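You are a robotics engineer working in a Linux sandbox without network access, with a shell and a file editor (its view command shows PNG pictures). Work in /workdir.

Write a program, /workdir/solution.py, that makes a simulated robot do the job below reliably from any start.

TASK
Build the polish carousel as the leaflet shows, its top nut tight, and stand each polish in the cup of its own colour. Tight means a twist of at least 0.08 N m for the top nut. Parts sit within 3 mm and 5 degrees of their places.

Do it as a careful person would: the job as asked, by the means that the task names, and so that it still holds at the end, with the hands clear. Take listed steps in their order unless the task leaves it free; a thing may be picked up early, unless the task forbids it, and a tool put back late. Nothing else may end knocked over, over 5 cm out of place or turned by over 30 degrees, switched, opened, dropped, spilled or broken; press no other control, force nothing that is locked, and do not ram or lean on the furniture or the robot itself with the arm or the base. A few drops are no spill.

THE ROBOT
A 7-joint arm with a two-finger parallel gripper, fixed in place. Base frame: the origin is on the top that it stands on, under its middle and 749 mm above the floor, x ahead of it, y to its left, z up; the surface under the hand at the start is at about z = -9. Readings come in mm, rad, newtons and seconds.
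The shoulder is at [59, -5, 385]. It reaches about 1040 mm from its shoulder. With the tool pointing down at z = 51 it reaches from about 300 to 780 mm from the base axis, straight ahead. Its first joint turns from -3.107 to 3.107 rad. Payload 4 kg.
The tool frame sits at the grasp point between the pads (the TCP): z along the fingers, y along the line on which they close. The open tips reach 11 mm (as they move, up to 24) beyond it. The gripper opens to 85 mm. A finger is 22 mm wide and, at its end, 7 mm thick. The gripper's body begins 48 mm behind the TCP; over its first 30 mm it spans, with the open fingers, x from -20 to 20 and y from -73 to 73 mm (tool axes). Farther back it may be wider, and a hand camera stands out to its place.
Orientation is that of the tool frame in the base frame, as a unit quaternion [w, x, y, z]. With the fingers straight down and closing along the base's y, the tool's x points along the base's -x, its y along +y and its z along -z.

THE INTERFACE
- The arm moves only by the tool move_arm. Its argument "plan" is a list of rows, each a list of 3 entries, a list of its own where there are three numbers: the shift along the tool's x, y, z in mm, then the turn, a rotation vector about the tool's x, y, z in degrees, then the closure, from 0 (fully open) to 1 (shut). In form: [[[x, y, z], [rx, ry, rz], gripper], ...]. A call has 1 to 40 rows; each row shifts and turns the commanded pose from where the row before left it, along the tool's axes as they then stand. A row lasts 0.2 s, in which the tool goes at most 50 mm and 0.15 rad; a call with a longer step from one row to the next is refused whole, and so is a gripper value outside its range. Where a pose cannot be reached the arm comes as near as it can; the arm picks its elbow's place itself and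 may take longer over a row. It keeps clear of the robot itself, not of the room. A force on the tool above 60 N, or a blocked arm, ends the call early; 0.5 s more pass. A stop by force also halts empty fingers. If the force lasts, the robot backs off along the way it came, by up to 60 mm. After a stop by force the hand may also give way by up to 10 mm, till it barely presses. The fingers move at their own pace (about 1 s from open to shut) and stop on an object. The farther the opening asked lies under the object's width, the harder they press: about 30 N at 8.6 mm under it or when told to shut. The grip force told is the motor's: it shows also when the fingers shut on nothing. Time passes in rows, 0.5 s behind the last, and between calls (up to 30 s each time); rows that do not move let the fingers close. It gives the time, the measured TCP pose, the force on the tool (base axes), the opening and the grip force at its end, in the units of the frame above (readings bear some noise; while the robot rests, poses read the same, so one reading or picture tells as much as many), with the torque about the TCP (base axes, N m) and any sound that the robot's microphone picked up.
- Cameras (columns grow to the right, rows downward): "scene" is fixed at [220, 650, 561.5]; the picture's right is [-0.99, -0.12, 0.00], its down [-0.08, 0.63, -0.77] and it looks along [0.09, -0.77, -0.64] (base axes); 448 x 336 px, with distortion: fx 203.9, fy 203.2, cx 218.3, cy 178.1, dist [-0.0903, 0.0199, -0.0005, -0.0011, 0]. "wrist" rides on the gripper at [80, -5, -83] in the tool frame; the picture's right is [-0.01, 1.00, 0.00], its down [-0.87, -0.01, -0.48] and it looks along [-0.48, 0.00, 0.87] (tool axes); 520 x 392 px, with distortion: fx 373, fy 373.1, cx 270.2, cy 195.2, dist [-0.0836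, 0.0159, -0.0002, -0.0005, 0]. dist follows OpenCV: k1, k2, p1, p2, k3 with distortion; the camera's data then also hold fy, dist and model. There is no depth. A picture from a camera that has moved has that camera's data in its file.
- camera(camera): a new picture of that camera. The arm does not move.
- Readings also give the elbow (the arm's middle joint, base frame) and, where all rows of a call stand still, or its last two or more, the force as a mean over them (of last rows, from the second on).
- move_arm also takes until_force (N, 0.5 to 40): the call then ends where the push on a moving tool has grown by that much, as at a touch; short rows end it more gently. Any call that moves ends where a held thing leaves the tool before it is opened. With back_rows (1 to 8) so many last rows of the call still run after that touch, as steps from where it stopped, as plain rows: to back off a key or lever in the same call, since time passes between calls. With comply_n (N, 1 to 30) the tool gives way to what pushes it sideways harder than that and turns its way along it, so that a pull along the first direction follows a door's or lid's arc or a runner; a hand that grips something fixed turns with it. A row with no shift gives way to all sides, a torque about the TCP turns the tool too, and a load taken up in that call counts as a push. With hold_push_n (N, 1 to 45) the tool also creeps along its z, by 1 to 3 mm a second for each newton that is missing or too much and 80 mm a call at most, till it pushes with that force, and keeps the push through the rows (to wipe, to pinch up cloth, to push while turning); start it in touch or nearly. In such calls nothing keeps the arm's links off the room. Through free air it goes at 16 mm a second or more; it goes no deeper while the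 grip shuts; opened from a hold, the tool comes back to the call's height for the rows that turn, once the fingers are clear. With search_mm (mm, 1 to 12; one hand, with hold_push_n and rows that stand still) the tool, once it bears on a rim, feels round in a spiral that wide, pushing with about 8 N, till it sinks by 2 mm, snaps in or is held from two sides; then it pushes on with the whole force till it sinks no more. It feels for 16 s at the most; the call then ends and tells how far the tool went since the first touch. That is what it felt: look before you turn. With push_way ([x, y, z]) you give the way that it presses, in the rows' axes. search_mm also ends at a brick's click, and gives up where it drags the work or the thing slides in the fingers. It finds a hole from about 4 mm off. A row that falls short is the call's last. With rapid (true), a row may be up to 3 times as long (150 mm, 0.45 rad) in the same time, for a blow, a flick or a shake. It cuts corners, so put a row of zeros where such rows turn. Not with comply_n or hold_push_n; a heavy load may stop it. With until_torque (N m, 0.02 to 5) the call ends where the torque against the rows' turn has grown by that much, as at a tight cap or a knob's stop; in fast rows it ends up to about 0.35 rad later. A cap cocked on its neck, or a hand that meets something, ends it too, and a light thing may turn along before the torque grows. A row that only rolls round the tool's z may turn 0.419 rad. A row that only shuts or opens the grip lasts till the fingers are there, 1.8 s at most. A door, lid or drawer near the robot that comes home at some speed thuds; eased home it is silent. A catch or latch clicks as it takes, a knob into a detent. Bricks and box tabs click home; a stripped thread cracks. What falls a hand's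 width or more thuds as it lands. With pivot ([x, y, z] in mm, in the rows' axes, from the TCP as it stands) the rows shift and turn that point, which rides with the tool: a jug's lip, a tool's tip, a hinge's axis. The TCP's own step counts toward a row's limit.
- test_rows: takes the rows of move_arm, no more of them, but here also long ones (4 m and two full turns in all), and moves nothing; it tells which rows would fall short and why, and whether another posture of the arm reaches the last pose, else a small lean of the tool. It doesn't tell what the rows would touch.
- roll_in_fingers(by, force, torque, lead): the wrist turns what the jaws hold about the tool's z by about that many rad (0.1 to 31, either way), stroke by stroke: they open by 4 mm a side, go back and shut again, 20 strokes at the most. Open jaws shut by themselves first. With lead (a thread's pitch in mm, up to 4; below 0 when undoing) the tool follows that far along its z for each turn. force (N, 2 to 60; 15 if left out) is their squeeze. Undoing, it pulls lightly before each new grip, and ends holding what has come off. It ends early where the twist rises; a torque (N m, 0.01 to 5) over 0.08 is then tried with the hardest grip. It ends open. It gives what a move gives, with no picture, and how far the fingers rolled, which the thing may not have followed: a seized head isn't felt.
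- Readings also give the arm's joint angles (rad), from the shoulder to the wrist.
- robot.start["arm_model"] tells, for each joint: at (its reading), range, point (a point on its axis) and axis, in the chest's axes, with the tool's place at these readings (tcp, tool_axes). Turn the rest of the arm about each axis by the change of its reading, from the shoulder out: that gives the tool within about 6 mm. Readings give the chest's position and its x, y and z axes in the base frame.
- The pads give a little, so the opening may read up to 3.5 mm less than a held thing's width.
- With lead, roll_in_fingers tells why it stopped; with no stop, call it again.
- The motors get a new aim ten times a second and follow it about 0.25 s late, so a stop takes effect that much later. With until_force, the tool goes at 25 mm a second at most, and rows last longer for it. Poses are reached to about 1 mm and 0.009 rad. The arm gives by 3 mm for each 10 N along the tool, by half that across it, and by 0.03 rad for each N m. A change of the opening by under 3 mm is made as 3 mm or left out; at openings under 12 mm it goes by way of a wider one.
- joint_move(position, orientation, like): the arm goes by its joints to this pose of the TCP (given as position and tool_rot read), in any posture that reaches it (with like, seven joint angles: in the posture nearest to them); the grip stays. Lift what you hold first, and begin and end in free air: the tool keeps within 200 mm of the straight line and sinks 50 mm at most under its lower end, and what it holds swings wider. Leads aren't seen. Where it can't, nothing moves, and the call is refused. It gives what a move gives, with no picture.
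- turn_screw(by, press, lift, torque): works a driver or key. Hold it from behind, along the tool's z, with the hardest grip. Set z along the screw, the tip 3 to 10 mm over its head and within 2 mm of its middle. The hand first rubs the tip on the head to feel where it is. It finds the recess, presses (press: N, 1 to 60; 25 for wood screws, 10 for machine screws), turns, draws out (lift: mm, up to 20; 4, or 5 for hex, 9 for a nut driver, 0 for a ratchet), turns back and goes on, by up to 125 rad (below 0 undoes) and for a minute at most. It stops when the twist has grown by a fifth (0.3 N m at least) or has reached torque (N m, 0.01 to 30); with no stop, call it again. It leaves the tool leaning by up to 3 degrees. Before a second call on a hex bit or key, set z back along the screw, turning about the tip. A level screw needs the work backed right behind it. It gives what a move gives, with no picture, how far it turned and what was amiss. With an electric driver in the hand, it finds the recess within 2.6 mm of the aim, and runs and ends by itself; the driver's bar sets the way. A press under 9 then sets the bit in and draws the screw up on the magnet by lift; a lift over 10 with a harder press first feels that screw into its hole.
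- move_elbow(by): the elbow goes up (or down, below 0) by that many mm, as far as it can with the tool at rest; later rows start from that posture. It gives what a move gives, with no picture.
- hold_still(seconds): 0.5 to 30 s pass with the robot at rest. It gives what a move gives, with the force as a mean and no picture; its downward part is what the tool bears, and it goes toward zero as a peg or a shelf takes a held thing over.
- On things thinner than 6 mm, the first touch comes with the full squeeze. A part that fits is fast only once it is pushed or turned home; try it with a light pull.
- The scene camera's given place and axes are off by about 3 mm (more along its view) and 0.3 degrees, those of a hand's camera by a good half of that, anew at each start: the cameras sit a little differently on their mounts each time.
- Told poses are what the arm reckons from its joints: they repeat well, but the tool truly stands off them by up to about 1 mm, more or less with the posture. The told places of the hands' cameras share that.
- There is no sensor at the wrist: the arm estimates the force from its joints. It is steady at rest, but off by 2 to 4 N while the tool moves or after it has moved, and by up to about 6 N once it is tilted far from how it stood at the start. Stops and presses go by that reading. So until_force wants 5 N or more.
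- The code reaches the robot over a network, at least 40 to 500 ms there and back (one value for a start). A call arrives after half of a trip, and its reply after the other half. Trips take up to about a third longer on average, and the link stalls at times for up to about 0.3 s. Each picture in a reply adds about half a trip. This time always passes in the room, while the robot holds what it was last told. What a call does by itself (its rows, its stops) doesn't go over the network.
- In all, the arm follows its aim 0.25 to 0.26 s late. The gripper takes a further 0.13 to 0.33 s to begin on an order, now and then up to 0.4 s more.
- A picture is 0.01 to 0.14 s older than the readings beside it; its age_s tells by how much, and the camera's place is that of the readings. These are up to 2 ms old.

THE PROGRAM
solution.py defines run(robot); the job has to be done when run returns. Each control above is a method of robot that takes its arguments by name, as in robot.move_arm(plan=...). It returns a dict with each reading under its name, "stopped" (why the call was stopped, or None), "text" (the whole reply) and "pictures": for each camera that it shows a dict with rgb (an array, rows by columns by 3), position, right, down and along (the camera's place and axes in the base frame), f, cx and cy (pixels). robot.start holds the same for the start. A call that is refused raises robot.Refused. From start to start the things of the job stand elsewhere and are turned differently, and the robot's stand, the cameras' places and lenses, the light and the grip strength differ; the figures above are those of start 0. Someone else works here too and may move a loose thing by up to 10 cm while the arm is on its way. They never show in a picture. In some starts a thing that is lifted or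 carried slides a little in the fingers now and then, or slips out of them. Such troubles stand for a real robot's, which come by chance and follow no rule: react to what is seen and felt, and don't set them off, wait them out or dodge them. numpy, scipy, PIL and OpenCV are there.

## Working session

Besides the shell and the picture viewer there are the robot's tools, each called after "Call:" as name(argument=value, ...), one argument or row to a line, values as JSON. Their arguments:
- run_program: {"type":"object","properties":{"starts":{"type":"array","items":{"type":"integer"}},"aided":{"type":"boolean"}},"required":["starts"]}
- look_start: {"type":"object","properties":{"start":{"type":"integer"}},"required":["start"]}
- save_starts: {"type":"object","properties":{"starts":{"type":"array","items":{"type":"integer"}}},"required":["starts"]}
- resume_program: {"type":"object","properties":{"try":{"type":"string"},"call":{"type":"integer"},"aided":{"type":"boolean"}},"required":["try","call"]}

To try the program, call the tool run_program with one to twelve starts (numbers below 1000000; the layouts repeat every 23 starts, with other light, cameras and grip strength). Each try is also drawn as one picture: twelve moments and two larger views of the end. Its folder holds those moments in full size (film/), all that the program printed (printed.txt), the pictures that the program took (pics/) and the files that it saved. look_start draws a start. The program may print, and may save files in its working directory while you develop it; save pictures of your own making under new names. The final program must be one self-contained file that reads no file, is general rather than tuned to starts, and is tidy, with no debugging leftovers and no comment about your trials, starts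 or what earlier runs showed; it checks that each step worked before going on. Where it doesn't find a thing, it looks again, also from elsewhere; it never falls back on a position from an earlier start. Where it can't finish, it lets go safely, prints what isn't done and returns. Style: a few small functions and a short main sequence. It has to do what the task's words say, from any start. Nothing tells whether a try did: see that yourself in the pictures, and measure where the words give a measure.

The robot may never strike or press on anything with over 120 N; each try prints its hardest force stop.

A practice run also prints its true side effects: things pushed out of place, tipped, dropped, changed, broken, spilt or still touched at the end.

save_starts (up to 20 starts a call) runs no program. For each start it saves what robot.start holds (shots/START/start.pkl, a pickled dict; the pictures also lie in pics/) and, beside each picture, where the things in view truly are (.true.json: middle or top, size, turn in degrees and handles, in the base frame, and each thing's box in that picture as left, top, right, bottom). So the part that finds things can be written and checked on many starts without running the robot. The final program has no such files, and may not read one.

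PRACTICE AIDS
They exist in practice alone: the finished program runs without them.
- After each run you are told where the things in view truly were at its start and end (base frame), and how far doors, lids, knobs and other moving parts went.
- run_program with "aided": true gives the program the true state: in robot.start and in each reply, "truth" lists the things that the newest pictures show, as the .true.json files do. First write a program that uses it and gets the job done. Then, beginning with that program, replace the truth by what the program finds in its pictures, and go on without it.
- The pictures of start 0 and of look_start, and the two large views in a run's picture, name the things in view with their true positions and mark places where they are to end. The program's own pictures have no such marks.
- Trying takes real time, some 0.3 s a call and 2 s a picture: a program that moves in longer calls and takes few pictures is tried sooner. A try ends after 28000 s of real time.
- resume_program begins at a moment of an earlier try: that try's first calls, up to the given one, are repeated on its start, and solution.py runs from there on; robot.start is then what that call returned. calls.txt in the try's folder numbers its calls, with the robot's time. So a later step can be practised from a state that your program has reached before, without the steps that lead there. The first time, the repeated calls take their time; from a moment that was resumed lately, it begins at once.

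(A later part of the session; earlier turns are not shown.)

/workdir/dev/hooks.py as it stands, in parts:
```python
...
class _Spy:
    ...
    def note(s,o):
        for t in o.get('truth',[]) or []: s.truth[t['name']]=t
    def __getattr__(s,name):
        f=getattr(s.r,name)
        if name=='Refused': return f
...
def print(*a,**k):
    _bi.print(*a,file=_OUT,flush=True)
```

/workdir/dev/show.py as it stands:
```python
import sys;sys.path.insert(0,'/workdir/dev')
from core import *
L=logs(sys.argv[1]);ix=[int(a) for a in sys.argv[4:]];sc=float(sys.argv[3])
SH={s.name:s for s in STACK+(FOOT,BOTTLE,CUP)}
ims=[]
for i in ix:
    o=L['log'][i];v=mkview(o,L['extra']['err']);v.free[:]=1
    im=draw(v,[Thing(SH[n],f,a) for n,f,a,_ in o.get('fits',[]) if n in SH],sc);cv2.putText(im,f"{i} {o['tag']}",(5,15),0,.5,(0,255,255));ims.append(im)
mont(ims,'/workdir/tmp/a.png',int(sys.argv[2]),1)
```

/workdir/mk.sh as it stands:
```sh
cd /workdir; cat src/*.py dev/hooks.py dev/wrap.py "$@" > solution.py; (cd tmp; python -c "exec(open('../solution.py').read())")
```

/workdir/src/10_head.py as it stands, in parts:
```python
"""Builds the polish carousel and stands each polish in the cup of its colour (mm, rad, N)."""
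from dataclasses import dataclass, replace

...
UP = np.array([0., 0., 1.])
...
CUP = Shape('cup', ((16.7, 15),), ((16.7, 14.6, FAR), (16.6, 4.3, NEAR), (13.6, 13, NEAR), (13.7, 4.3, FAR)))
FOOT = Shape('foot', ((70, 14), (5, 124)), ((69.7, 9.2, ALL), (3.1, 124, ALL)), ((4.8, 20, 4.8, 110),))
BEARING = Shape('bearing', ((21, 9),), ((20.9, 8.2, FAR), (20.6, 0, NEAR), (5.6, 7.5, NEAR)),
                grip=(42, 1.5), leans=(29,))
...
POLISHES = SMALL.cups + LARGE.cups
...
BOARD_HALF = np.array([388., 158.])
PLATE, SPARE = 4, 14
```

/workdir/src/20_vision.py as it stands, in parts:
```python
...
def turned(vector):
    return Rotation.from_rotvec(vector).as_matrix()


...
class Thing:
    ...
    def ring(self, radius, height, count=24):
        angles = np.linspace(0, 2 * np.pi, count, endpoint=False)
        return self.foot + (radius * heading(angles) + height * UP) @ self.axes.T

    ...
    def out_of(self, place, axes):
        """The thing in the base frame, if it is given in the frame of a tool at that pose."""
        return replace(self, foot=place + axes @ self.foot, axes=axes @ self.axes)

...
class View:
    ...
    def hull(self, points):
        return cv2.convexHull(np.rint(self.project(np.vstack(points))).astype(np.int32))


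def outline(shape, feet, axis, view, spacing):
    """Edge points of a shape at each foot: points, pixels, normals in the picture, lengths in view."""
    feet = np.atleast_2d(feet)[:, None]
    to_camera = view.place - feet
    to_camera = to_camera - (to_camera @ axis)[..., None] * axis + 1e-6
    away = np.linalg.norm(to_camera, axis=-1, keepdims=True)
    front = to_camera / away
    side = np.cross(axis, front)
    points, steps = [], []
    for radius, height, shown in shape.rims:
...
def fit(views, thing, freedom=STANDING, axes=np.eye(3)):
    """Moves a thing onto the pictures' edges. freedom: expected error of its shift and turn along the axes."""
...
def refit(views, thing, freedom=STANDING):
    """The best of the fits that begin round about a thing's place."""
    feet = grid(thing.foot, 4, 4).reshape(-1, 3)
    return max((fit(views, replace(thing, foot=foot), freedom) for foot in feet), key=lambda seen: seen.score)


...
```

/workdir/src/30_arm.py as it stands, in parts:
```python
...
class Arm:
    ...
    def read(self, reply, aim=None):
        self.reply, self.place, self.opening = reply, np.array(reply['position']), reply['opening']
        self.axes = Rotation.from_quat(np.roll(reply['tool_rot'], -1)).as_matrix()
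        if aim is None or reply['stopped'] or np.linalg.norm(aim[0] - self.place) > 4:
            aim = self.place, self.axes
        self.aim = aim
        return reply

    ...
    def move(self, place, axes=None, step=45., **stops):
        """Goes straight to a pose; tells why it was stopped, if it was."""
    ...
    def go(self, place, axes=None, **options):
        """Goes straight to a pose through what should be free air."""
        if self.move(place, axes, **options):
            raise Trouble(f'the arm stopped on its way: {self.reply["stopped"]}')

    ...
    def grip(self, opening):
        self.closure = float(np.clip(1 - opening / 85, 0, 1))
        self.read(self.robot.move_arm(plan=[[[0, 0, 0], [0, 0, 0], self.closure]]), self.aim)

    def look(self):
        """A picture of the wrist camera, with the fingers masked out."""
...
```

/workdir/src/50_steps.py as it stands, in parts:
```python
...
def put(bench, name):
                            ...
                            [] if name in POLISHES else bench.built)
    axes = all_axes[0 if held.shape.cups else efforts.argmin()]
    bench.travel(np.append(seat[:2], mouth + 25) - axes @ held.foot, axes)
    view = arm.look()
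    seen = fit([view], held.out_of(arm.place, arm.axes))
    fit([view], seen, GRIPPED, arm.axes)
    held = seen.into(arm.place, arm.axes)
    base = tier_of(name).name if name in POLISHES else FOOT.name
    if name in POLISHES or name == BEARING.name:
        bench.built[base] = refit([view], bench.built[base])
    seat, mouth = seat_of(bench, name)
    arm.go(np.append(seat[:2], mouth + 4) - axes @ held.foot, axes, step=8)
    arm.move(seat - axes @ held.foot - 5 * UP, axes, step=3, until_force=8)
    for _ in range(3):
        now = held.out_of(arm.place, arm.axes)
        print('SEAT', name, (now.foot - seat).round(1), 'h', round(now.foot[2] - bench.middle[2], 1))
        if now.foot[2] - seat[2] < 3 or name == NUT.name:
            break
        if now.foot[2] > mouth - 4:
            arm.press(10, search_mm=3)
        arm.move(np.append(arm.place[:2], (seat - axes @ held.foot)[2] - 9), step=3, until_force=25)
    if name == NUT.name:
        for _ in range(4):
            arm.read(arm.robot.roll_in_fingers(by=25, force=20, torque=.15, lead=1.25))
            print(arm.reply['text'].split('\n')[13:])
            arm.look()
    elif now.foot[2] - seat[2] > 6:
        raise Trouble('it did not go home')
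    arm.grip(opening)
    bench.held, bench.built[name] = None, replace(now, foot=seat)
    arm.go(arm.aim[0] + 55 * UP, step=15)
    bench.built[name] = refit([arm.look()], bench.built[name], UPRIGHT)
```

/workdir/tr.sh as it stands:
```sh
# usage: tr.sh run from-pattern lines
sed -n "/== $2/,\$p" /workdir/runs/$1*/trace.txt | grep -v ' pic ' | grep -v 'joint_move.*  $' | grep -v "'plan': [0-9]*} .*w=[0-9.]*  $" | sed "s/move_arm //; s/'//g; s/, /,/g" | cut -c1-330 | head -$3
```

View /workdir/runs/013_start104/film.png

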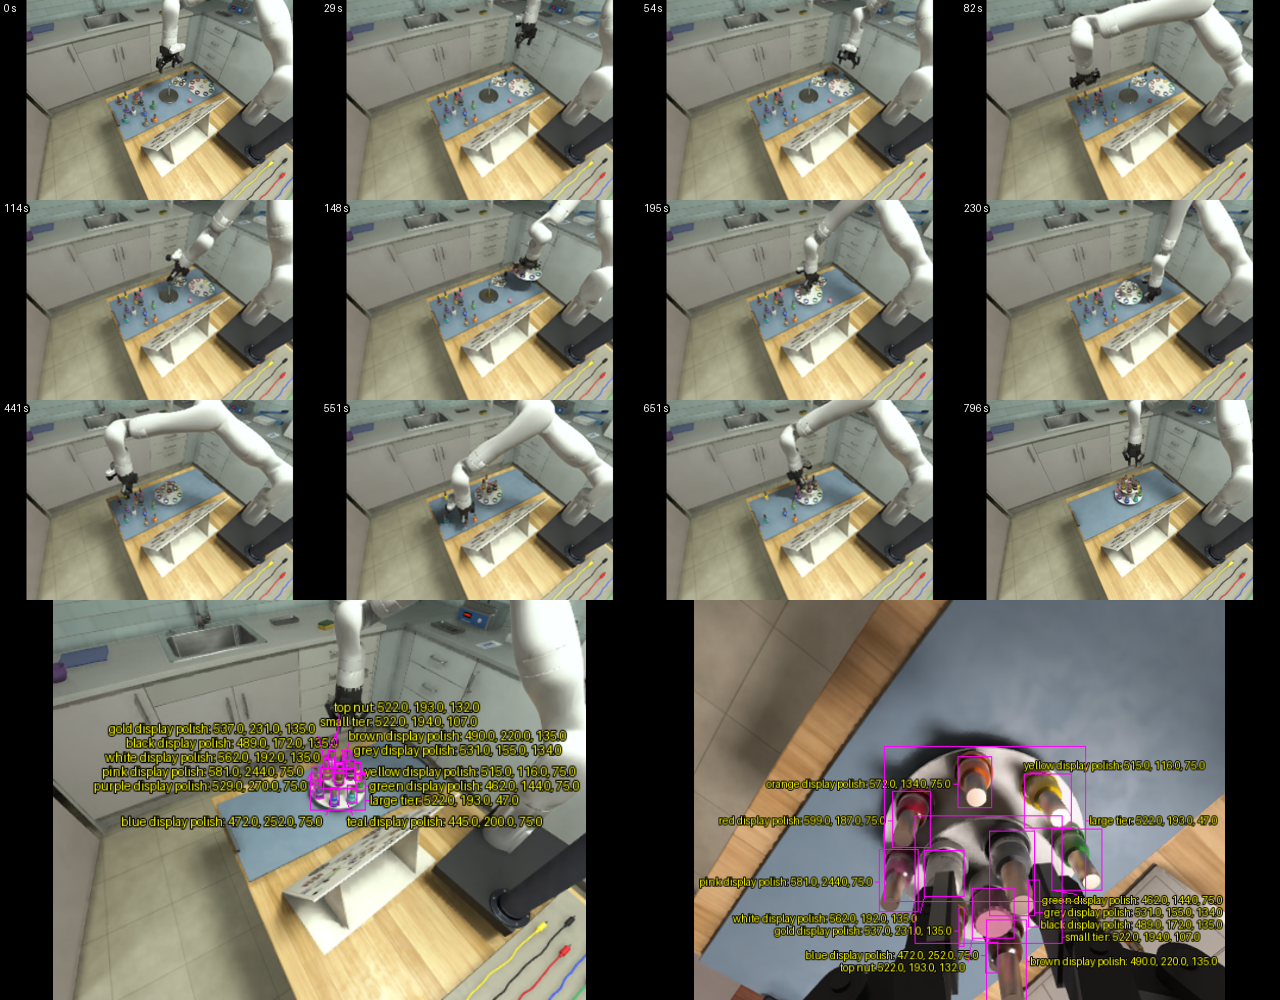

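```bash
cd /workdir && sh tr.sh 013 'put gold' 275 | grep -E 'SEAT| G | U |tier' | cut -c1-110; grep -n 'pic' runs/013_start104/trace.txt | sed -n '33,42p' | tr '\n' ' '; python dev/show.py runs/013_start104 3 1 25 33 35 36 39 40 44 45 -2
```

```text
    fit polish G s=0.50 at=[540.8,229.1,134.9] dtool=[0.1,-0.0,-0.4] rot=[0.2,-0.2,0.0] local=[-10.7,-1.4,68.2
    refit small tier S s=0.36 at=[521.6,192.5,94.2] dtool=[0.3,-0.7,0.1] rot=[0.2,0.0,-0.8] local=[-54.8,-19.1
SEAT gold [ 1.   0.1 -0.6] h 89.0
    refit polish U s=0.45 at=[542.3,229.2,95.8] dtool=[0.2,3.8,2.5] rot=[0.0,0.0,-0.0] local=[-20.4,1.9,123.9]
    fit polish G s=0.46 at=[492.3,218.3,133.9] dtool=[-0.2,-0.0,0.3] rot=[-0.3,-0.0,-0.1] local=[-21.2,0.8,67.
    refit small tier S s=0.37 at=[521.2,192.5,94.2] dtool=[-0.4,0.3,-0.1] rot=[-0.5,0.0,1.3] local=[0.6,6.9,11
SEAT brown [ 1.  -0.  -0.2] h 89.3
    refit polish U s=0.42 at=[493.3,223.4,97.5] dtool=[-1.2,-3.0,0.3] rot=[-0.2,0.0,0.5] local=[-42.0,-1.7,119
    fit polish G s=0.58 at=[484.9,173.2,132.2] dtool=[-0.7,0.1,1.3] rot=[-0.1,0.3,-0.0] local=[-2.6,0.0,68.6]
    refit small tier S s=0.35 at=[521.8,192.2,94.2] dtool=[0.4,0.5,0.0] rot=[-0.0,0.0,0.0] local=[38.6,0.5,107
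SEAT black [0.8 0.4 0.1] h 89.6
    refit polish U s=0.60 at=[487.3,174.6,98.6] dtool=[1.3,-0.5,-0.4] rot=[0.0,-0.0,-0.1] local=[-1.2,-0.5,121
    fit polish G s=0.56 at=[528.4,154.3,132.9] dtool=[-0.4,-0.1,0.7] rot=[-0.1,0.2,-0.0] local=[-2.5,-0.1,67.9
    refit small tier S s=0.36 at=[522.0,192.8,94.2] dtool=[-0.4,-0.5,0.0] rot=[-0.0,0.0,0.2] local=[-38.7,-15.
SEAT grey [ 1.3  1.  -0.7] h 88.8
    refit polish U s=0.49 at=[529.3,153.9,100.0] dtool=[-0.1,-0.8,-1.8] rot=[-0.0,-0.0,-0.0] local=[-1.5,0.2,1
    fit polish G s=0.60 at=[597.9,181.8,72.9] dtool=[-0.7,0.1,1.0] rot=[0.1,-0.0,-0.0] local=[9.5,0.3,68.8]
    refit large tier S s=0.47 at=[521.7,193.2,33.9] dtool=[-0.0,-0.1,0.0] rot=[-0.0,0.0,-0.2] local=[-59.5,-0.
SEAT red [ 1.2 -0.1 -1.3] h 28.0
    refit polish U s=0.57 at=[597.9,183.4,38.4] dtool=[-0.3,-0.5,-0.4] rot=[-0.0,0.0,-0.1] local=[18.4,-0.7,11
    fit polish G s=0.55 at=[583.3,240.9,74.2] dtool=[-0.3,0.0,0.3] rot=[0.1,-0.2,0.0] local=[-0.4,0.3,67.2]
    refit large tier S s=0.47 at=[521.7,192.8,33.9] dtool=[-0.3,0.3,-0.0] rot=[0.0,-0.0,-0.8] local=[-78.7,7.4
SEAT pink [ 1.6  1.9 -1.5] h 27.5
    refit polish U s=0.48 at=[581.4,240.6,36.3] dtool=[-0.6,-0.7,1.4] rot=[0.0,-0.0,-0.2] local=[-2.0,0.7,117.
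    fit polish G s=0.50 at=[530.1,270.1,72.1] dtool=[-1.0,0.1,1.7] rot=[0.0,0.5,0.0] local=[-13.1,0.5,70.3]
    refit large tier S s=0.27 at=[521.2,192.9,33.9] dtool=[-0.0,0.4,-0.0] rot=[0.0,-0.0,-0.2] local=[56.6,-0.8
SEAT purple [ 0.8 -0.1 -0.8] h 28.1
    refit polish U s=0.46 at=[531.2,268.9,37.8] dtool=[0.3,-1.0,-0.2] rot=[0.0,-0.0,-0.1] local=[-20.6,-0.6,11
    fit polish G s=0.58 at=[473.8,252.9,73.7] dtool=[-0.2,0.0,0.6] rot=[0.0,0.3,0.0] local=[0.8,0.3,67.7]
    refit large tier S s=0.50 at=[521.5,192.6,33.9] dtool=[-0.3,0.0,0.0] rot=[0.0,0.0,0.1] local=[-75.8,1.5,10
SEAT blue [ 1.1 -0.  -1. ] h 28.0
    refit polish U s=0.48 at=[475.0,253.7,38.5] dtool=[-0.2,1.3,-0.9] rot=[0.0,0.0,0.1] local=[1.6,1.9,115.5]
    fit polish G s=0.52 at=[444.1,201.9,73.8] dtool=[-0.0,0.0,-0.1] rot=[-0.4,-0.1,-0.1] local=[-10.9,0.9,68.9
    refit large tier S s=0.26 at=[521.6,192.4,33.9] dtool=[0.2,0.2,0.0] rot=[-0.1,0.0,0.5] local=[59.2,0.1,121
SEAT teal [ 0.7  0.7 -0.1] h 29.1
    refit polish U s=0.50 at=[446.3,202.8,39.6] dtool=[1.2,-0.8,-1.6] rot=[-0.0,0.0,0.1] local=[-18.9,1.2,120.
    fit polish G s=0.40 at=[462.2,146.3,72.4] dtool=[0.2,0.0,1.9] rot=[-0.0,1.8,-0.0] local=[-10.0,0.3,70.4]
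    refit large tier S s=0.26 at=[522.0,192.4,33.9] dtool=[0.2,0.3,0.0] rot=[-0.1,0.0,0.3] local=[57.8,1.0,121
SEAT green [ 0.3  0.7 -1.3] h 28.1
    refit polish U s=0.45 at=[460.6,145.4,36.0] dtool=[-0.7,0.0,2.0] rot=[-0.0,0.0,0.1] local=[-20.4,1.2,119.8
    fit polish G s=0.59 at=[512.4,116.0,72.0] dtool=[-0.7,-0.1,1.6] rot=[0.1,0.5,0.0] local=[-21.6,-0.3,69.0]
    refit large tier S s=0.28 at=[522.2,192.9,33.9] dtool=[0.5,0.1,0.2] rot=[0.1,0.0,-0.3] local=[38.2,-0.2,13
SEAT yellow [ 1.6 -0.2 -1.4] h 28.2
    refit polish U s=0.53 at=[515.2,114.7,34.9] dtool=[-2.6,3.0,2.6] rot=[0.1,-0.0,-0.2] local=[-39.8,2.4,116.
    fit polish G s=0.49 at=[569.3,131.9,73.5] dtool=[-0.2,-0.0,0.4] rot=[0.1,0.0,0.0] local=[-1.5,-0.7,68.4]
    refit large tier S s=0.35 at=[521.8,192.9,33.9] dtool=[-0.2,0.3,0.0] rot=[-0.0,0.0,-1.3] local=[-78.8,-0.5
SEAT orange [ 1.1 -0.  -1.5] h 28.0
    refit polish U s=0.53 at=[570.9,134.4,36.8] dtool=[-0.6,-1.3,1.3] rot=[-0.0,0.0,-0.1] local=[-2.1,-2.6,118
175:  #128 pic 32 wrist 179:  #131 pic 33 wrist 182:  #133 pic 34 wrist 188:  #137 pic 35 wrist 196:  #141 pic 36 wrist 199:  #143 pic 37 wrist 202:  #145 pic 38 wrist 205:  #147 pic 39 wrist 208:  #150 pic 40 wrist 214:  #154 pic 41 wrist 
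```

View /workdir/tmp/a.png

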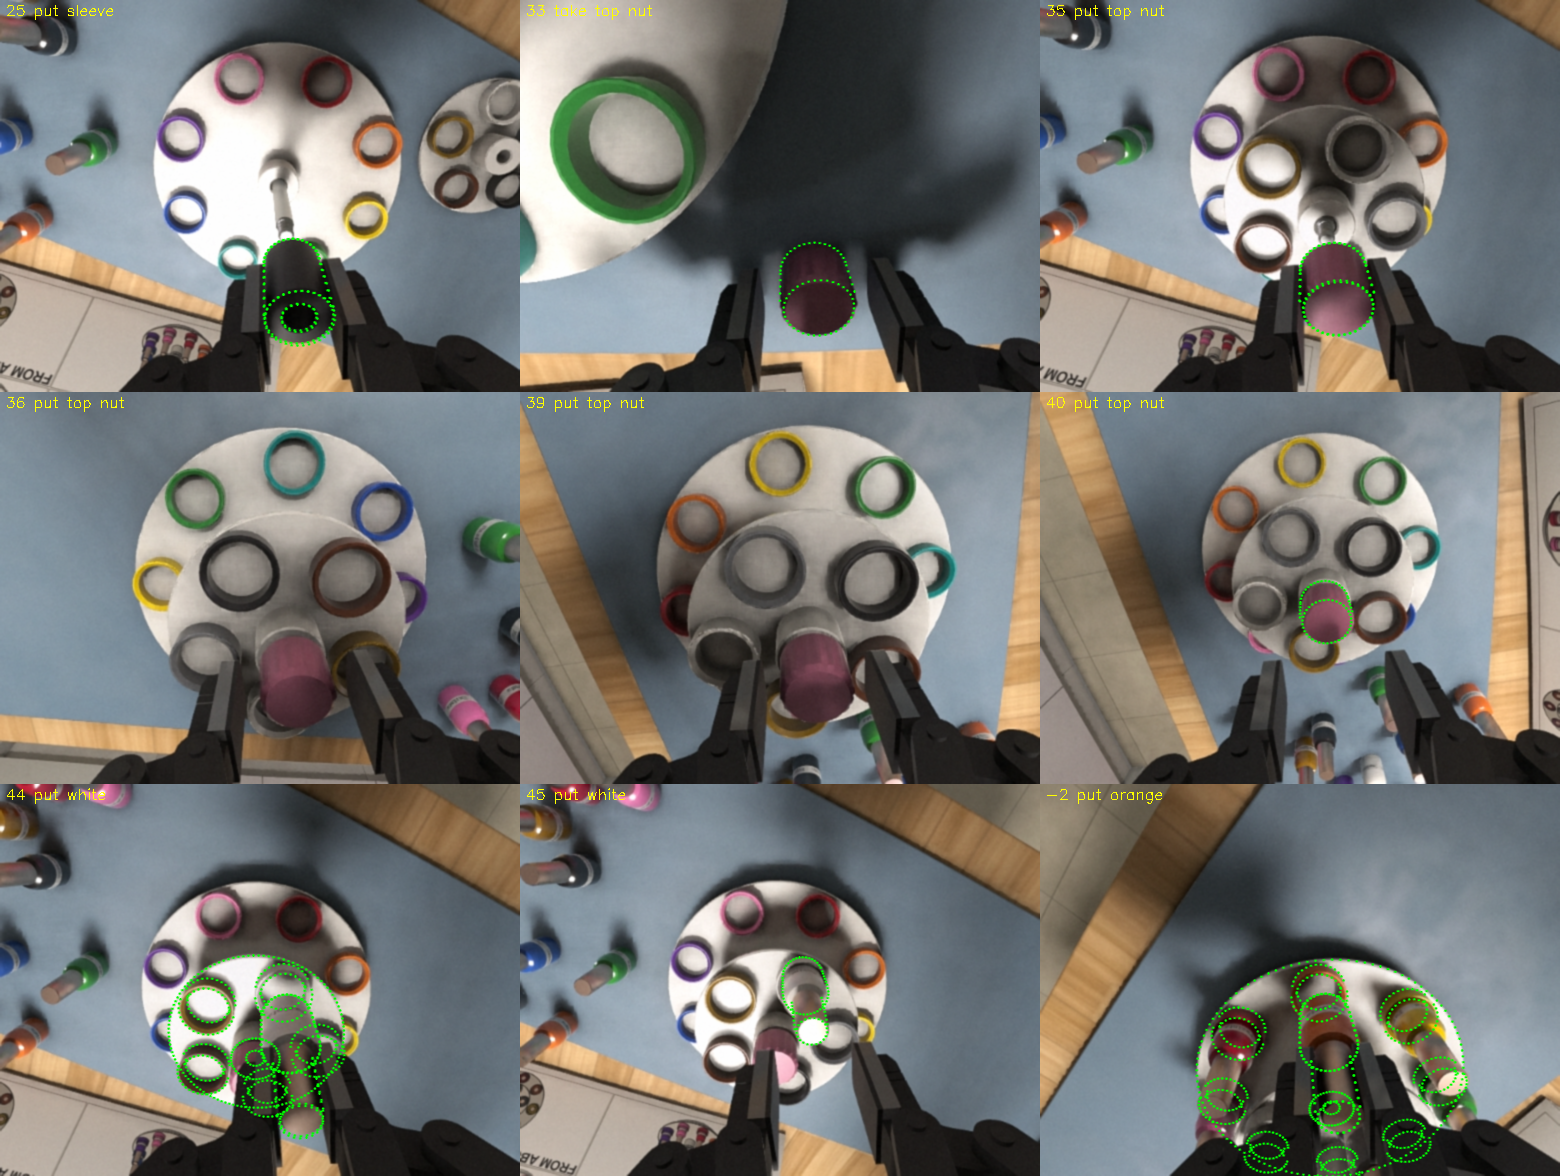

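```bash
cd /workdir && python - <<'E'
import re
def sub(f,*pairs):
    s=open(f).read()
    for a,b in zip(pairs[::2],pairs[1::2]):
        assert a in s,(f,a)
        s=s.replace(a,b)
    open(f,'w').write(s)
open('dev/ed.py','w').write('''def sub(f,*pairs):
    s=open(f).read()
    for a,b in zip(pairs[::2],pairs[1::2]):
        assert a in s,(f,a)
        s=s.replace(a,b)
    open(f,'w').write(s)
''')
sub('src/10_head.py',"((70, 14), (5, 124))","((70, 16), (5, 124))","PLATE, SPARE = 4, 14","PLATE, SPARE = 4.5, 14","from dataclasses","from copy import copy\nfrom dataclasses")
sub('src/30_arm.py',"self.place) > 4:","self.place) > 30:")
sub('src/20_vision.py','''astype(np.int32))
''','''astype(np.int32))

    def behind(self, things):
        """The view without what those things hide."""
        view = copy(self)
        view.free = self.free.copy()
        for thing in things:
            bottoms = [0] + [top for _, top in thing.shape.bulk]
            for bottom, (radius, top) in zip(bottoms, thing.shape.bulk):
                cv2.fillConvexPoly(view.free, self.hull([thing.ring(radius + 1.5, h) for h in (bottom, top)]), 0)
        return view
''','''    return max((fit(views, replace(thing, foot=foot), freedom) for foot in feet), key=lambda seen: seen.score)
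''','''    guesses = [replace(thing, foot=foot) for foot in feet]
    if thing.shape.cups:
        guesses += [replace(thing, axes=turned(arc / thing.shape.cup_circle * UP) @ thing.axes) for arc in range(-20, 21, 5)]
    return max((fit(views, guess, freedom) for guess in guesses), key=lambda seen: seen.score)
''')
sub('src/50_steps.py','''    if name in POLISHES or name == BEARING.name:
        bench.built[base] = refit([view], bench.built[base])
''','''    if name in POLISHES or name == BEARING.name:
        over = [seen] + [thing for thing in bench.built.values() if thing.foot[2] > bench.built[base].foot[2]]
        bench.built[base] = refit([view.behind(over)], bench.built[base])
''','''        if now.foot[2] - seat[2] < 3 or''','''        if now.foot[2] - seat[2] < 1.5 or''',
'''        arm.move(np.append(arm.place[:2], (seat - axes @ held.foot)[2] - 9), step=3, until_force=25)''',
'''        arm.move(arm.aim[0] - (held.out_of(arm.place, arm.axes).foot[2] - seat[2] + 5) * UP, step=3, until_force=40 if name == BEARING.name else 15)''',
'''        for _ in range(4):
            arm.read(arm.robot.roll_in_fingers(by=25, force=20, torque=.15, lead=1.25))
            print(arm.reply['text'].split('\\n')[13:])
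            arm.look()
''','''        for _ in range(6):
            if arm.read(arm.robot.roll_in_fingers(by=25, force=20, torque=.16, lead=1.25))['stopped']:
                break
''',"for _ in range(3):","for _ in range(4):",
"""    arm.grip(opening)
    bench.held,""","""    arm.go(np.append(arm.aim[0][:2], arm.place[2]))
    arm.grip(opening)
    bench.held,""")
sub('dev/hooks.py',"for t in o.get('truth',[]) or []: s.truth[t['name']]=t","""for t in o.get('truth',[]) or []:
            p=s.truth.get(t['name']);s.truth[t['name']]=t
            if p and (np.abs(np.array(p['centre'])-t['centre']).max()>2 or abs(p.get('tilt',0)-t.get('tilt',0))>2): print('      TRUE',t['name'].split(' display')[0],t['centre'],'d',round(np.linalg.norm(np.array(p['centre'])-t['centre'])),'tilt',t.get('tilt',0))""")
E
sh mk.sh
```

```text
(no output)
```

Call:
run_program(
  starts=[105,106,107,108,109,110],
  aided=true,
)

```text
start 105: the program ran to its end; ended at 172 s after 89 calls; force stops 0; side effects: carousel lower is still touched; picture: runs/014_start105/film.png
truly, at the start (base frame, mm): bronze bearing middle [599.0, 10.0, 13.0], turned 137.0 degrees; spacer sleeve middle [598.0, 85.0, 26.0], turned 118.0 degrees; red display polish middle [588.0, 541.0, 44.0], turned -137.0 degrees; orange display polish middle [506.0, 556.0, 44.0], turned 104.0 degrees; yellow display polish middle [554.0, 488.0, 44.0], turned -114.0 degrees; green display polish middle [335.0, 573.0, 44.0], turned 121.0 degrees; teal display polish middle [562.0, 589.0, 44.0], turned 109.0 degrees; blue display polish middle [355.0, 481.0, 44.0], turned 139.0 degrees; purple display polish middle [413.0, 523.0, 44.0], turned 80.0 degrees; pink display polish middle [476.0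, 647.0, 44.0], turned -137.0 degrees; large tier middle [441.0, 60.0, 22.0], turned 118.0 degrees; white display polish middle [411.0, 675.0, 44.0], turned -28.0 degrees; grey display polish middle [441.0, 477.0, 44.0], turned 114.0 degrees; black display polish middle [439.0, 590.0, 44.0], turned -78.0 degrees; brown display polish middle [574.0, 662.0, 44.0], turned 164.0 degrees; gold display polish middle [513.0, 512.0, 44.0], turned 100.0 degrees
truly, at the end (base frame, mm): spacer sleeve middle [598.0, 85.0, 26.0], turned 118.0 degrees; red display polish middle [588.0, 541.0, 44.0], turned -137.0 degrees; orange display polish middle [506.0, 556.0, 44.0], turned 104.0 degrees; yellow display polish middle [554.0, 488.0, 44.0], turned -114.0 degrees; green display polish middle [335.0, 573.0, 44.0], turned 121.0 degrees; teal display polish middle [562.0, 589.0, 44.0], turned 109.0 degrees; blue display polish middle [355.0, 481.0, 44.0], turned 139.0 degrees; purple display polish middle [413.0, 523.0, 44.0], turned 80.0 degrees; pink display polish middle [476.0, 647.0, 44.0], turned -137.0 degrees; large tier middle [474.0, 327.0, 90.0], turned 93.0 degrees; white display polish middle [411.0, 675.0, 44.0], turned -28.0 degrees; grey display polish middle [441.0, 477.0, 44.0], turned 114.0 degrees; black display polish middle [439.0, 590.0, 44.0], turned -78.0 degrees; brown display polish middle [574.0, 662.0, 44.0], turned 164.0 degrees; gold display polish middle [513.0, 512.0, 44.0], turned 100.0 degrees; small tier middle [572.0, 178.0, 22.0], turned 118.0 degrees
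#89 put large tier: it did not go home

start 106: the program ran to its end; ended at 163 s after 88 calls; force stops 0; side effects: carousel lower is still touched; picture: runs/014_start106/film.png
truly, at the start (base frame, mm): bronze bearing middle [804.0, -71.0, 8.0], turned -85.0 degrees; spacer sleeve middle [750.0, -52.0, 20.0], turned 154.0 degrees; red display polish middle [283.0, 209.0, 39.0], turned -3.0 degrees; orange display polish middle [325.0, 363.0, 39.0], turned -75.0 degrees; yellow display polish middle [358.0, 308.0, 39.0], turned 83.0 degrees; green display polish middle [482.0, 277.0, 39.0], turned 51.0 degrees; teal display polish middle [397.0, 416.0, 39.0], turned -66.0 degrees; blue display polish middle [352.0, 257.0, 39.0], turned 57.0 degrees; purple display polish middle [314.0, 272.0, 39.0], turned -45.0 degrees; pink display polish middle [311.0, 153.0, 39.0], turned -175.0 degrees; large tier middle [641.0, -132.0, 16.0], turned 154.0 degrees; white display polish middle [433.0, 327.0, 39.0], turned -64.0 degrees; grey display polish middle [365.0, 194.0, 39.0], turned -73.0 degrees; black display polish middle [277.0, 320.0, 39.0], turned 42.0 degrees; brown display polish middle [443.0, 373.0, 39.0], turned -16.0 degrees; gold display polish middle [434.0, 254.0, 39.0], turned 114.0 degrees
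truly, at the end (base frame, mm): spacer sleeve middle [750.0, -52.0, 20.0], turned 154.0 degrees; red display polish middle [283.0, 209.0, 39.0], turned -3.0 degrees; orange display polish middle [325.0, 363.0, 39.0], turned -75.0 degrees; yellow display polish middle [358.0, 308.0, 39.0], turned 83.0 degrees; green display polish middle [482.0, 277.0, 39.0], turned 51.0 degrees; teal display polish middle [397.0, 416.0, 39.0], turned -66.0 degrees; blue display polish middle [352.0, 257.0, 39.0], turned 57.0 degrees; purple display polish middle [314.0, 272.0, 39.0], turned -45.0 degrees; pink display polish middle [312.0, 153.0, 39.0], turned -175.0 degrees; large tier middle [509.0, 103.0, 83.0], turned 129.0 degrees; white display polish middle [433.0, 327.0, 39.0], turned -64.0 degrees; grey display polish middle [365.0, 194.0, 39.0], turned -73.0 degrees; black display polish middle [277.0, 320.0, 39.0], turned 42.0 degrees; brown display polish middle [443.0, 373.0, 39.0], turned -16.0 degrees; gold display polish middle [434.0, 254.0, 39.0], turned 114.0 degrees; small tier middle [678.0, 40.0, 16.0], turned 154.0 degrees
#88 put large tier: it did not go home

start 107: the program ran to its end; ended at 192 s after 89 calls; force stops 0; side effects: carousel lower is still touched; picture: runs/014_start107/film.png
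truly, at the start (base frame, mm): bronze bearing middle [591.0, -1.0, 13.0], turned -158.0 degrees; spacer sleeve middle [556.0, 70.0, 26.0], turned -137.0 degrees; red display polish middle [380.0, 532.0, 44.0], turned 73.0 degrees; orange display polish middle [533.0, 481.0, 44.0], turned 54.0 degrees; yellow display polish middle [403.0, 649.0, 44.0], turned 155.0 degrees; green display polish middle [375.0, 462.0, 44.0], turned 165.0 degrees; teal display polish middle [505.0, 658.0, 44.0], turned -180.0 degrees; blue display polish middle [454.0, 491.0, 44.0], turned -175.0 degrees; purple display polish middle [375.0, 601.0, 44.0], turned 138.0 degrees; pink display polish middle [467.0, 546.0, 44.0], turned 76.0 degrees; large tier middle [417.0, 47.0, 22.0], turned 120.0 degrees; white display polish middle [508.0, 599.0, 44.0], turned -9.0 degrees; grey display polish middle [312.0, 565.0, 44.0], turned -169.0 degrees; black display polish middle [322.0, 463.0, 44.0], turned -106.0 degrees; brown display polish middle [430.0, 619.0, 44.0], turned 169.0 degrees; gold display polish middle [551.0, 533.0, 44.0], turned -94.0 degrees
truly, at the end (base frame, mm): bronze bearing middle [444.0, 316.0, 118.0], turned -73.0 degrees; spacer sleeve middle [556.0, 70.0, 26.0], turned -137.0 degrees; red display polish middle [380.0, 532.0, 44.0], turned 73.0 degrees; orange display polish middle [533.0, 481.0, 44.0], turned 54.0 degrees; yellow display polish middle [403.0, 649.0, 44.0], turned 155.0 degrees; green display polish middle [375.0, 462.0, 44.0], turned 165.0 degrees; teal display polish middle [505.0, 658.0, 44.0], turned -180.0 degrees; blue display polish middle [454.0, 491.0, 44.0], turned -175.0 degrees; purple display polish middle [375.0, 601.0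, 44.0], turned 138.0 degrees; pink display polish middle [467.0, 546.0, 44.0], turned 76.0 degrees; large tier middle [444.0, 315.0, 135.0], turned 94.0 degrees; white display polish middle [508.0, 599.0, 44.0], turned -9.0 degrees; grey display polish middle [312.0, 565.0, 44.0], turned -169.0 degrees; black display polish middle [322.0, 463.0, 44.0], turned -106.0 degrees; brown display polish middle [430.0, 619.0, 44.0], turned 169.0 degrees; gold display polish middle [551.0, 533.0, 44.0], turned -94.0 degrees
#89 put large tier: it did not go home

start 108: the program ran to its end; ended at 182 s after 89 calls; force stops 0; side effects: carousel lower is still touched; picture: runs/014_start108/film.png
truly, at the start (base frame, mm): bronze bearing middle [796.0, -70.0, 12.0], turned 99.0 degrees; spacer sleeve middle [754.0, -11.0, 24.0], turned 146.0 degrees; red display polish middle [496.0, 312.0, 43.0], turned 174.0 degrees; orange display polish middle [458.0, 327.0, 43.0], turned -10.0 degrees; yellow display polish middle [312.0, 232.0, 43.0], turned 23.0 degrees; green display polish middle [401.0, 431.0, 43.0], turned 69.0 degrees; teal display polish middle [371.0, 323.0, 43.0], turned -154.0 degrees; blue display polish middle [339.0, 194.0, 43.0], turned 0.0 degrees; purple display polish middle [322.0, 281.0, 43.0], turned -51.0 degrees; pink display polish middle [293.0, 336.0, 43.0], turned -135.0 degrees; large tier middle [651.0, -118.0, 20.0], turned 154.0 degrees; white display polish middle [433.0, 379.0, 43.0], turned 33.0 degrees; grey display polish middle [409.0, 273.0, 43.0], turned -18.0 degrees; black display polish middle [408.0, 217.0, 43.0], turned -166.0 degrees; brown display polish middle [368.0, 372.0, 43.0], turned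 55.0 degrees; gold display polish middle [352.0, 240.0, 43.0], turned -69.0 degrees
truly, at the end (base frame, mm): spacer sleeve middle [754.0, -11.0, 24.0], turned 146.0 degrees; red display polish middle [496.0, 312.0, 43.0], turned 174.0 degrees; orange display polish middle [458.0, 327.0, 43.0], turned -10.0 degrees; yellow display polish middle [312.0, 232.0, 43.0], turned 23.0 degrees; green display polish middle [401.0, 431.0, 43.0], turned 69.0 degrees; teal display polish middle [371.0, 323.0, 43.0], turned -154.0 degrees; blue display polish middle [339.0, 194.0, 43.0], turned 0.0 degrees; purple display polish middle [323.0, 281.0, 43.0], turned -51.0 degrees; pink display polish middle [293.0, 336.0, 43.0], turned -135.0 degrees; large tier middle [521.0, 118.0, 98.0], turned 129.0 degrees; white display polish middle [433.0, 379.0, 43.0], turned 33.0 degrees; grey display polish middle [409.0, 273.0, 43.0], turned -18.0 degrees; black display polish middle [408.0, 217.0, 43.0], turned -166.0 degrees; brown display polish middle [368.0, 372.0, 43.0], turned 55.0 degrees; gold display polish middle [352.0, 240.0, 43.0], turned -69.0 degrees; small tier middle [688.0, 54.0, 20.0], turned 154.0 degrees
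#89 put large tier: it did not go home

start 109: the program ran to its end; ended at 173 s after 89 calls; force stops 0; side effects: carousel lower is still touched; picture: runs/014_start109/film.png
truly, at the start (base frame, mm): bronze bearing middle [792.0, -165.0, 14.0], turned -69.0 degrees; spacer sleeve middle [744.0, -115.0, 26.0], turned 90.0 degrees; red display polish middle [348.0, 177.0, 45.0], turned -31.0 degrees; orange display polish middle [381.0, 237.0, 45.0], turned 108.0 degrees; yellow display polish middle [364.0, 131.0, 45.0], turned -103.0 degrees; green display polish middle [280.0, 207.0, 45.0], turned -29.0 degrees; teal display polish middle [437.0, 257.0, 45.0], turned 99.0 degrees; blue display polish middle [314.0, 303.0, 45.0], turned -82.0 degrees; purple display polish middle [348.0, 374.0, 45.0], turned -48.0 degrees; pink display polish middle [252.0, 266.0, 45.0], turned -36.0 degrees; large tier middle [626.0, -200.0, 22.0], turned 154.0 degrees; white display polish middle [411.0, 290.0, 45.0], turned 50.0 degrees; grey display polish middle [470.0, 199.0, 45.0], turned -179.0 degrees; black display polish middle [392.0, 187.0, 45.0], turned -154.0 degrees; brown display polish middle [314.0, 89.0, 45.0], turned 104.0 degrees; gold display polish middle [294.0, 167.0, 45.0], turned -11.0 degrees
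truly, at the end (base frame, mm): bronze bearing middle [499.0, 37.0, 119.0], turned -109.0 degrees; spacer sleeve middle [744.0, -115.0, 26.0], turned 90.0 degrees; red display polish middle [348.0, 177.0, 45.0], turned -31.0 degrees; orange display polish middle [381.0, 237.0, 45.0], turned 108.0 degrees; yellow display polish middle [364.0, 131.0, 45.0], turned -103.0 degrees; green display polish middle [280.0, 207.0, 45.0], turned -29.0 degrees; teal display polish middle [437.0, 257.0, 45.0], turned 99.0 degrees; blue display polish middle [314.0, 303.0, 45.0], turned -82.0 degrees; purple display polish middle [348.0, 374.0, 45.0], turned -48.0 degrees; pink display polish middle [252.0, 266.0, 45.0], turned -36.0 degrees; large tier middle [499.0, 37.0, 137.0], turned 128.0 degrees; white display polish middle [412.0, 290.0, 45.0], turned 50.0 degrees; grey display polish middle [470.0, 199.0, 45.0], turned -179.0 degrees; black display polish middle [392.0, 187.0, 45.0], turned -154.0 degrees; brown display polish middle [314.0, 89.0, 45.0], turned 104.0 degrees; gold display polish middle [294.0, 167.0, 45.0], turned -11.0 degrees
#89 put large tier: it did not go home

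start 110: the program ran to its end; ended at 183 s after 89 calls; force stops 0; side effects: carousel lower is still touched; picture: runs/014_start110/film.png
truly, at the start (base frame, mm): bronze bearing middle [795.0, 26.0, 11.0], turned -51.0 degrees; spacer sleeve middle [749.0, 58.0, 24.0], turned 8.0 degrees; red display polish middle [282.0, 167.0, 42.0], turned 29.0 degrees; orange display polish middle [378.0, 385.0, 42.0], turned -177.0 degrees; yellow display polish middle [248.0, 279.0, 42.0], turned 81.0 degrees; green display polish middle [289.0, 433.0, 42.0], turned 122.0 degrees; teal display polish middle [336.0, 348.0, 42.0], turned -54.0 degrees; blue display polish middle [267.0, 352.0, 42.0], turned 98.0 degrees; purple display polish middle [423.0, 347.0, 42.0], turned -37.0 degrees; pink display polish middle [258.0, 234.0, 42.0], turned -58.0 degrees; large tier middle [661.0, -43.0, 20.0], turned 166.0 degrees; white display polish middle [325.0, 409.0, 42.0], turned 53.0 degrees; grey display polish middle [224.0, 362.0, 42.0], turned 36.0 degrees; black display polish middle [312.0, 252.0, 42.0], turned -78.0 degrees; brown display polish middle [346.0, 309.0, 42.0], turned 2.0 degrees; gold display polish middle [333.0, 217.0, 42.0], turned 138.0 degrees
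truly, at the end (base frame, mm): bronze bearing middle [486.0, 162.0, 117.0], turned -2.0 degrees; spacer sleeve middle [749.0, 58.0, 24.0], turned 8.0 degrees; red display polish middle [282.0, 167.0, 42.0], turned 29.0 degrees; orange display polish middle [378.0, 385.0, 42.0], turned -177.0 degrees; yellow display polish middle [248.0, 279.0, 42.0], turned 81.0 degrees; green display polish middle [289.0, 433.0, 42.0], turned 122.0 degrees; teal display polish middle [336.0, 348.0, 42.0], turned -54.0 degrees; blue display polish middle [267.0, 352.0, 42.0], turned 98.0 degrees; purple display polish middle [423.0, 347.0, 42.0], turned -37.0 degrees; pink display polish middle [258.0, 234.0, 42.0], turned -58.0 degrees; large tier middle [486.0, 161.0, 135.0], turned 134.0 degrees; white display polish middle [325.0, 409.0, 42.0], turned 53.0 degrees; grey display polish middle [224.0, 362.0, 42.0], turned 36.0 degrees; black display polish middle [312.0, 252.0, 42.0], turned -78.0 degrees; brown display polish middle [346.0, 309.0, 42.0], turned 2.0 degrees; gold display polish middle [333.0, 217.0, 42.0], turned 138.0 degrees
#89 put large tier: it did not go home
```

```bash
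cd /workdir && for s in 105 106 107 108 109 110; do echo "--- $s"; sh tr.sh 014_start$s 'put bearing' 60 | sed '/== take large/q' | grep -E 'SEAT|until|TRUE| U | G ' | cut -c1-135; done
```

```text
--- 105
      TRUE bronze bearing [472.0,327.0,162.0] d 375 tilt 0
    fit bearing G s=0.78 at=[472.7,326.7,156.0] dtool=[-1.1,-0.2,1.2] rot=[0.0,1.0,0.0] local=[-10.9,1.3,25.3]
  #63 {plan: 40,until_force: 8} t=124.9 p=[471.2,326.3,144.5] F=[2.2,0.0,0.0] Mz=0.1 w=38.9 stopped in row 9: TOUCH 
SEAT bearing [ 0.4  0.8 93.7] h 109.7
  #64 {plan: 33,until_force: 40} t=132.1 p=[472.0,326.2,58.7] F=[-3.7,-4.0,22.0] Mz=0.05 w=40.9  
SEAT bearing [1.7 0.9 8. ] h 24.0
  #65 {plan: 5,until_force: 40} t=133.6 p=[472.0,326.5,46.0] F=[-4.4,-4.1,23.4] Mz=-0.08 w=40.9  
SEAT bearing [ 1.7  1.2 -4.7] h 11.3
      TRUE bronze bearing [473.0,327.0,74.0] d 88 tilt 7
    refit bearing U s=0.20 at=[475.5,323.6,34.6] dtool=[4.1,3.0,-8.7] rot=[0.0,0.0,-0.1] local=[-28.8,3.8,60.0]
--- 106
      TRUE bronze bearing [510.0,103.0,157.0] d 373 tilt 0
    fit bearing G s=0.82 at=[510.6,102.0,152.3] dtool=[-0.3,-0.1,0.4] rot=[-0.0,1.2,-0.0] local=[-9.3,1.0,25.3]
  #62 {plan: 40,until_force: 8} t=113.7 p=[507.5,102.6,139.7] F=[0.0,-0.4,1.9] Mz=-0.09 w=41.0 stopped in row 9: TOUCH 
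SEAT bearing [ 1.2  0.7 94.1] h 110.1
  #63 {plan: 34,until_force: 40} t=121.1 p=[510.3,102.9,57.2] F=[-5.2,-3.6,28.6] Mz=-0.03 w=39.5  
SEAT bearing [ 4.6  1.1 11.7] h 27.7
  #64 {plan: 6,until_force: 40} t=122.9 p=[510.1,102.8,40.9] F=[-4.3,-4.1,31.5] Mz=0.02 w=39.5  
SEAT bearing [ 4.4  0.9 -4.6] h 11.4
      TRUE bronze bearing [510.0,103.0,67.0] d 90 tilt 6
    refit bearing U s=0.23 at=[510.6,102.8,27.5] dtool=[4.0,-0.7,-7.0] rot=[0.0,-0.0,-0.0] local=[-30.4,1.0,63.5]
--- 107
      TRUE bronze bearing [442.0,316.0,162.0] d 381 tilt 0
    fit bearing G s=0.68 at=[442.5,316.6,157.3] dtool=[-0.0,-0.1,0.4] rot=[0.1,2.2,0.0] local=[-8.9,0.4,25.7]
  #63 {plan: 40,until_force: 8} t=138.3 p=[439.8,312.8,145.5] F=[-1.5,0.1,3.1] Mz=-0.1 w=42.2 stopped in row 9: TOUCH 
SEAT bearing [-0.   0.6 94.3] h 110.3
  #64 {plan: 34,until_force: 40} t=145.2 p=[437.7,310.5,66.4] F=[-5.0,-0.2,4.6] Mz=-0.08 w=28.1 stopped in row 28: the held thing left 
SEAT bearing [-2.  -1.5 15.2] h 31.2
  #65 {plan: 7,until_force: 40} t=147.5 p=[438.6,310.8,50.2] F=[-5.1,-1.5,11.9] Mz=0.25 w=31.4  
SEAT bearing [-1.1 -1.1 -1. ] h 15.0
      TRUE bronze bearing [444.0,316.0,118.0] d 44 tilt 3
    refit bearing U s=0.18 at=[447.8,317.3,22.1] dtool=[2.8,0.5,4.7] rot=[0.0,0.0,-0.0] local=[-31.2,0.7,78.3]
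--- 108
      TRUE bronze bearing [521.0,117.0,162.0] d 365 tilt 0
    fit bearing G s=0.78 at=[522.0,116.9,157.5] dtool=[0.5,-0.0,-0.5] rot=[-0.0,0.8,-0.0] local=[-8.3,0.6,25.6]
  #63 {plan: 39,until_force: 8} t=130.7 p=[516.8,116.7,144.3] F=[-1.3,1.6,1.4] Mz=-0.04 w=42.0 stopped in row 9: TOUCH 
SEAT bearing [-0.1 -0.7 93.5] h 109.5
  #64 {plan: 33,until_force: 40} t=138.0 p=[520.5,117.4,61.8] F=[-7.3,-2.1,25.6] Mz=-0.12 w=42.7  
SEAT bearing [ 4.2  0.2 11.1] h 27.1
  #65 {plan: 6,until_force: 40} t=139.8 p=[520.4,117.4,46.9] F=[-9.4,0.0,31.5] Mz=-0.2 w=43.9  
SEAT bearing [ 4.2  0.2 -3.8] h 12.2
      TRUE bronze bearing [520.0,117.0,81.0] d 81 tilt 8
    refit bearing U s=0.28 at=[517.1,113.5,25.4] dtool=[-4.2,3.2,-4.2] rot=[0.0,0.0,-0.0] local=[-39.8,3.7,67.7]
--- 109
      TRUE bronze bearing [500.0,38.0,163.0] d 385 tilt 0
    fit bearing G s=0.47 at=[499.3,38.1,157.1] dtool=[-1.3,0.3,1.2] rot=[0.0,-0.9,0.0] local=[-9.8,0.5,27.0]
  #63 {plan: 40,until_force: 8} t=123.4 p=[494.7,41.1,145.5] F=[-1.7,1.2,-1.5] Mz=0.12 w=41.2 stopped in row 9: TOUCH 
SEAT bearing [-0.   0.2 93.1] h 109.1
  #64 {plan: 33,until_force: 40} t=129.4 p=[493.0,42.6,78.4] F=[-4.1,5.3,-0.8] Mz=-0.31 w=29.3 stopped in row 25: the held thing left t
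SEAT bearing [-1.4  1.5 26.1] h 42.1
  #65 {plan: 11,until_force: 40} t=132.2 p=[494.4,42.8,51.2] F=[-3.1,3.5,7.3] Mz=-0.13 w=31.9  
SEAT bearing [-0.   1.8 -1.1] h 14.9
      TRUE bronze bearing [499.0,37.0,120.0] d 43 tilt 8
    refit bearing U s=0.19 at=[500.7,33.7,24.3] dtool=[2.9,1.1,3.3] rot=[-0.0,-0.0,0.0] local=[-30.5,1.3,76.5]
--- 110
      TRUE bronze bearing [488.0,162.0,160.0] d 368 tilt 0
    fit bearing G s=0.81 at=[488.5,162.0,155.5] dtool=[0.1,0.0,0.2] rot=[-0.0,2.2,-0.0] local=[-7.3,-0.7,26.2]
  #63 {plan: 39,until_force: 8} t=132.6 p=[481.1,158.9,143.3] F=[0.9,0.6,-1.3] Mz=-0.12 w=38.6 stopped in row 9: TOUCH 
SEAT bearing [ 0.6  0.1 93.7] h 109.7
  #64 {plan: 33,until_force: 40} t=138.6 p=[478.1,157.8,70.8] F=[0.9,0.7,-0.5] Mz=-0.22 w=28.5 stopped in row 25: the held thing left t
SEAT bearing [-2.5 -0.8 21.2] h 37.2
  #65 {plan: 9,until_force: 40} t=141.2 p=[478.6,158.3,48.4] F=[-0.1,1.0,7.4] Mz=-0.14 w=32.8  
SEAT bearing [-1.9 -0.4 -1.2] h 14.8
      TRUE bronze bearing [486.0,162.0,117.0] d 43 tilt 5
    refit bearing U s=0.20 at=[488.1,166.3,28.7] dtool=[5.6,-3.7,-3.0] rot=[-0.0,0.0,0.0] local=[-26.3,-3.6,72.0]
```

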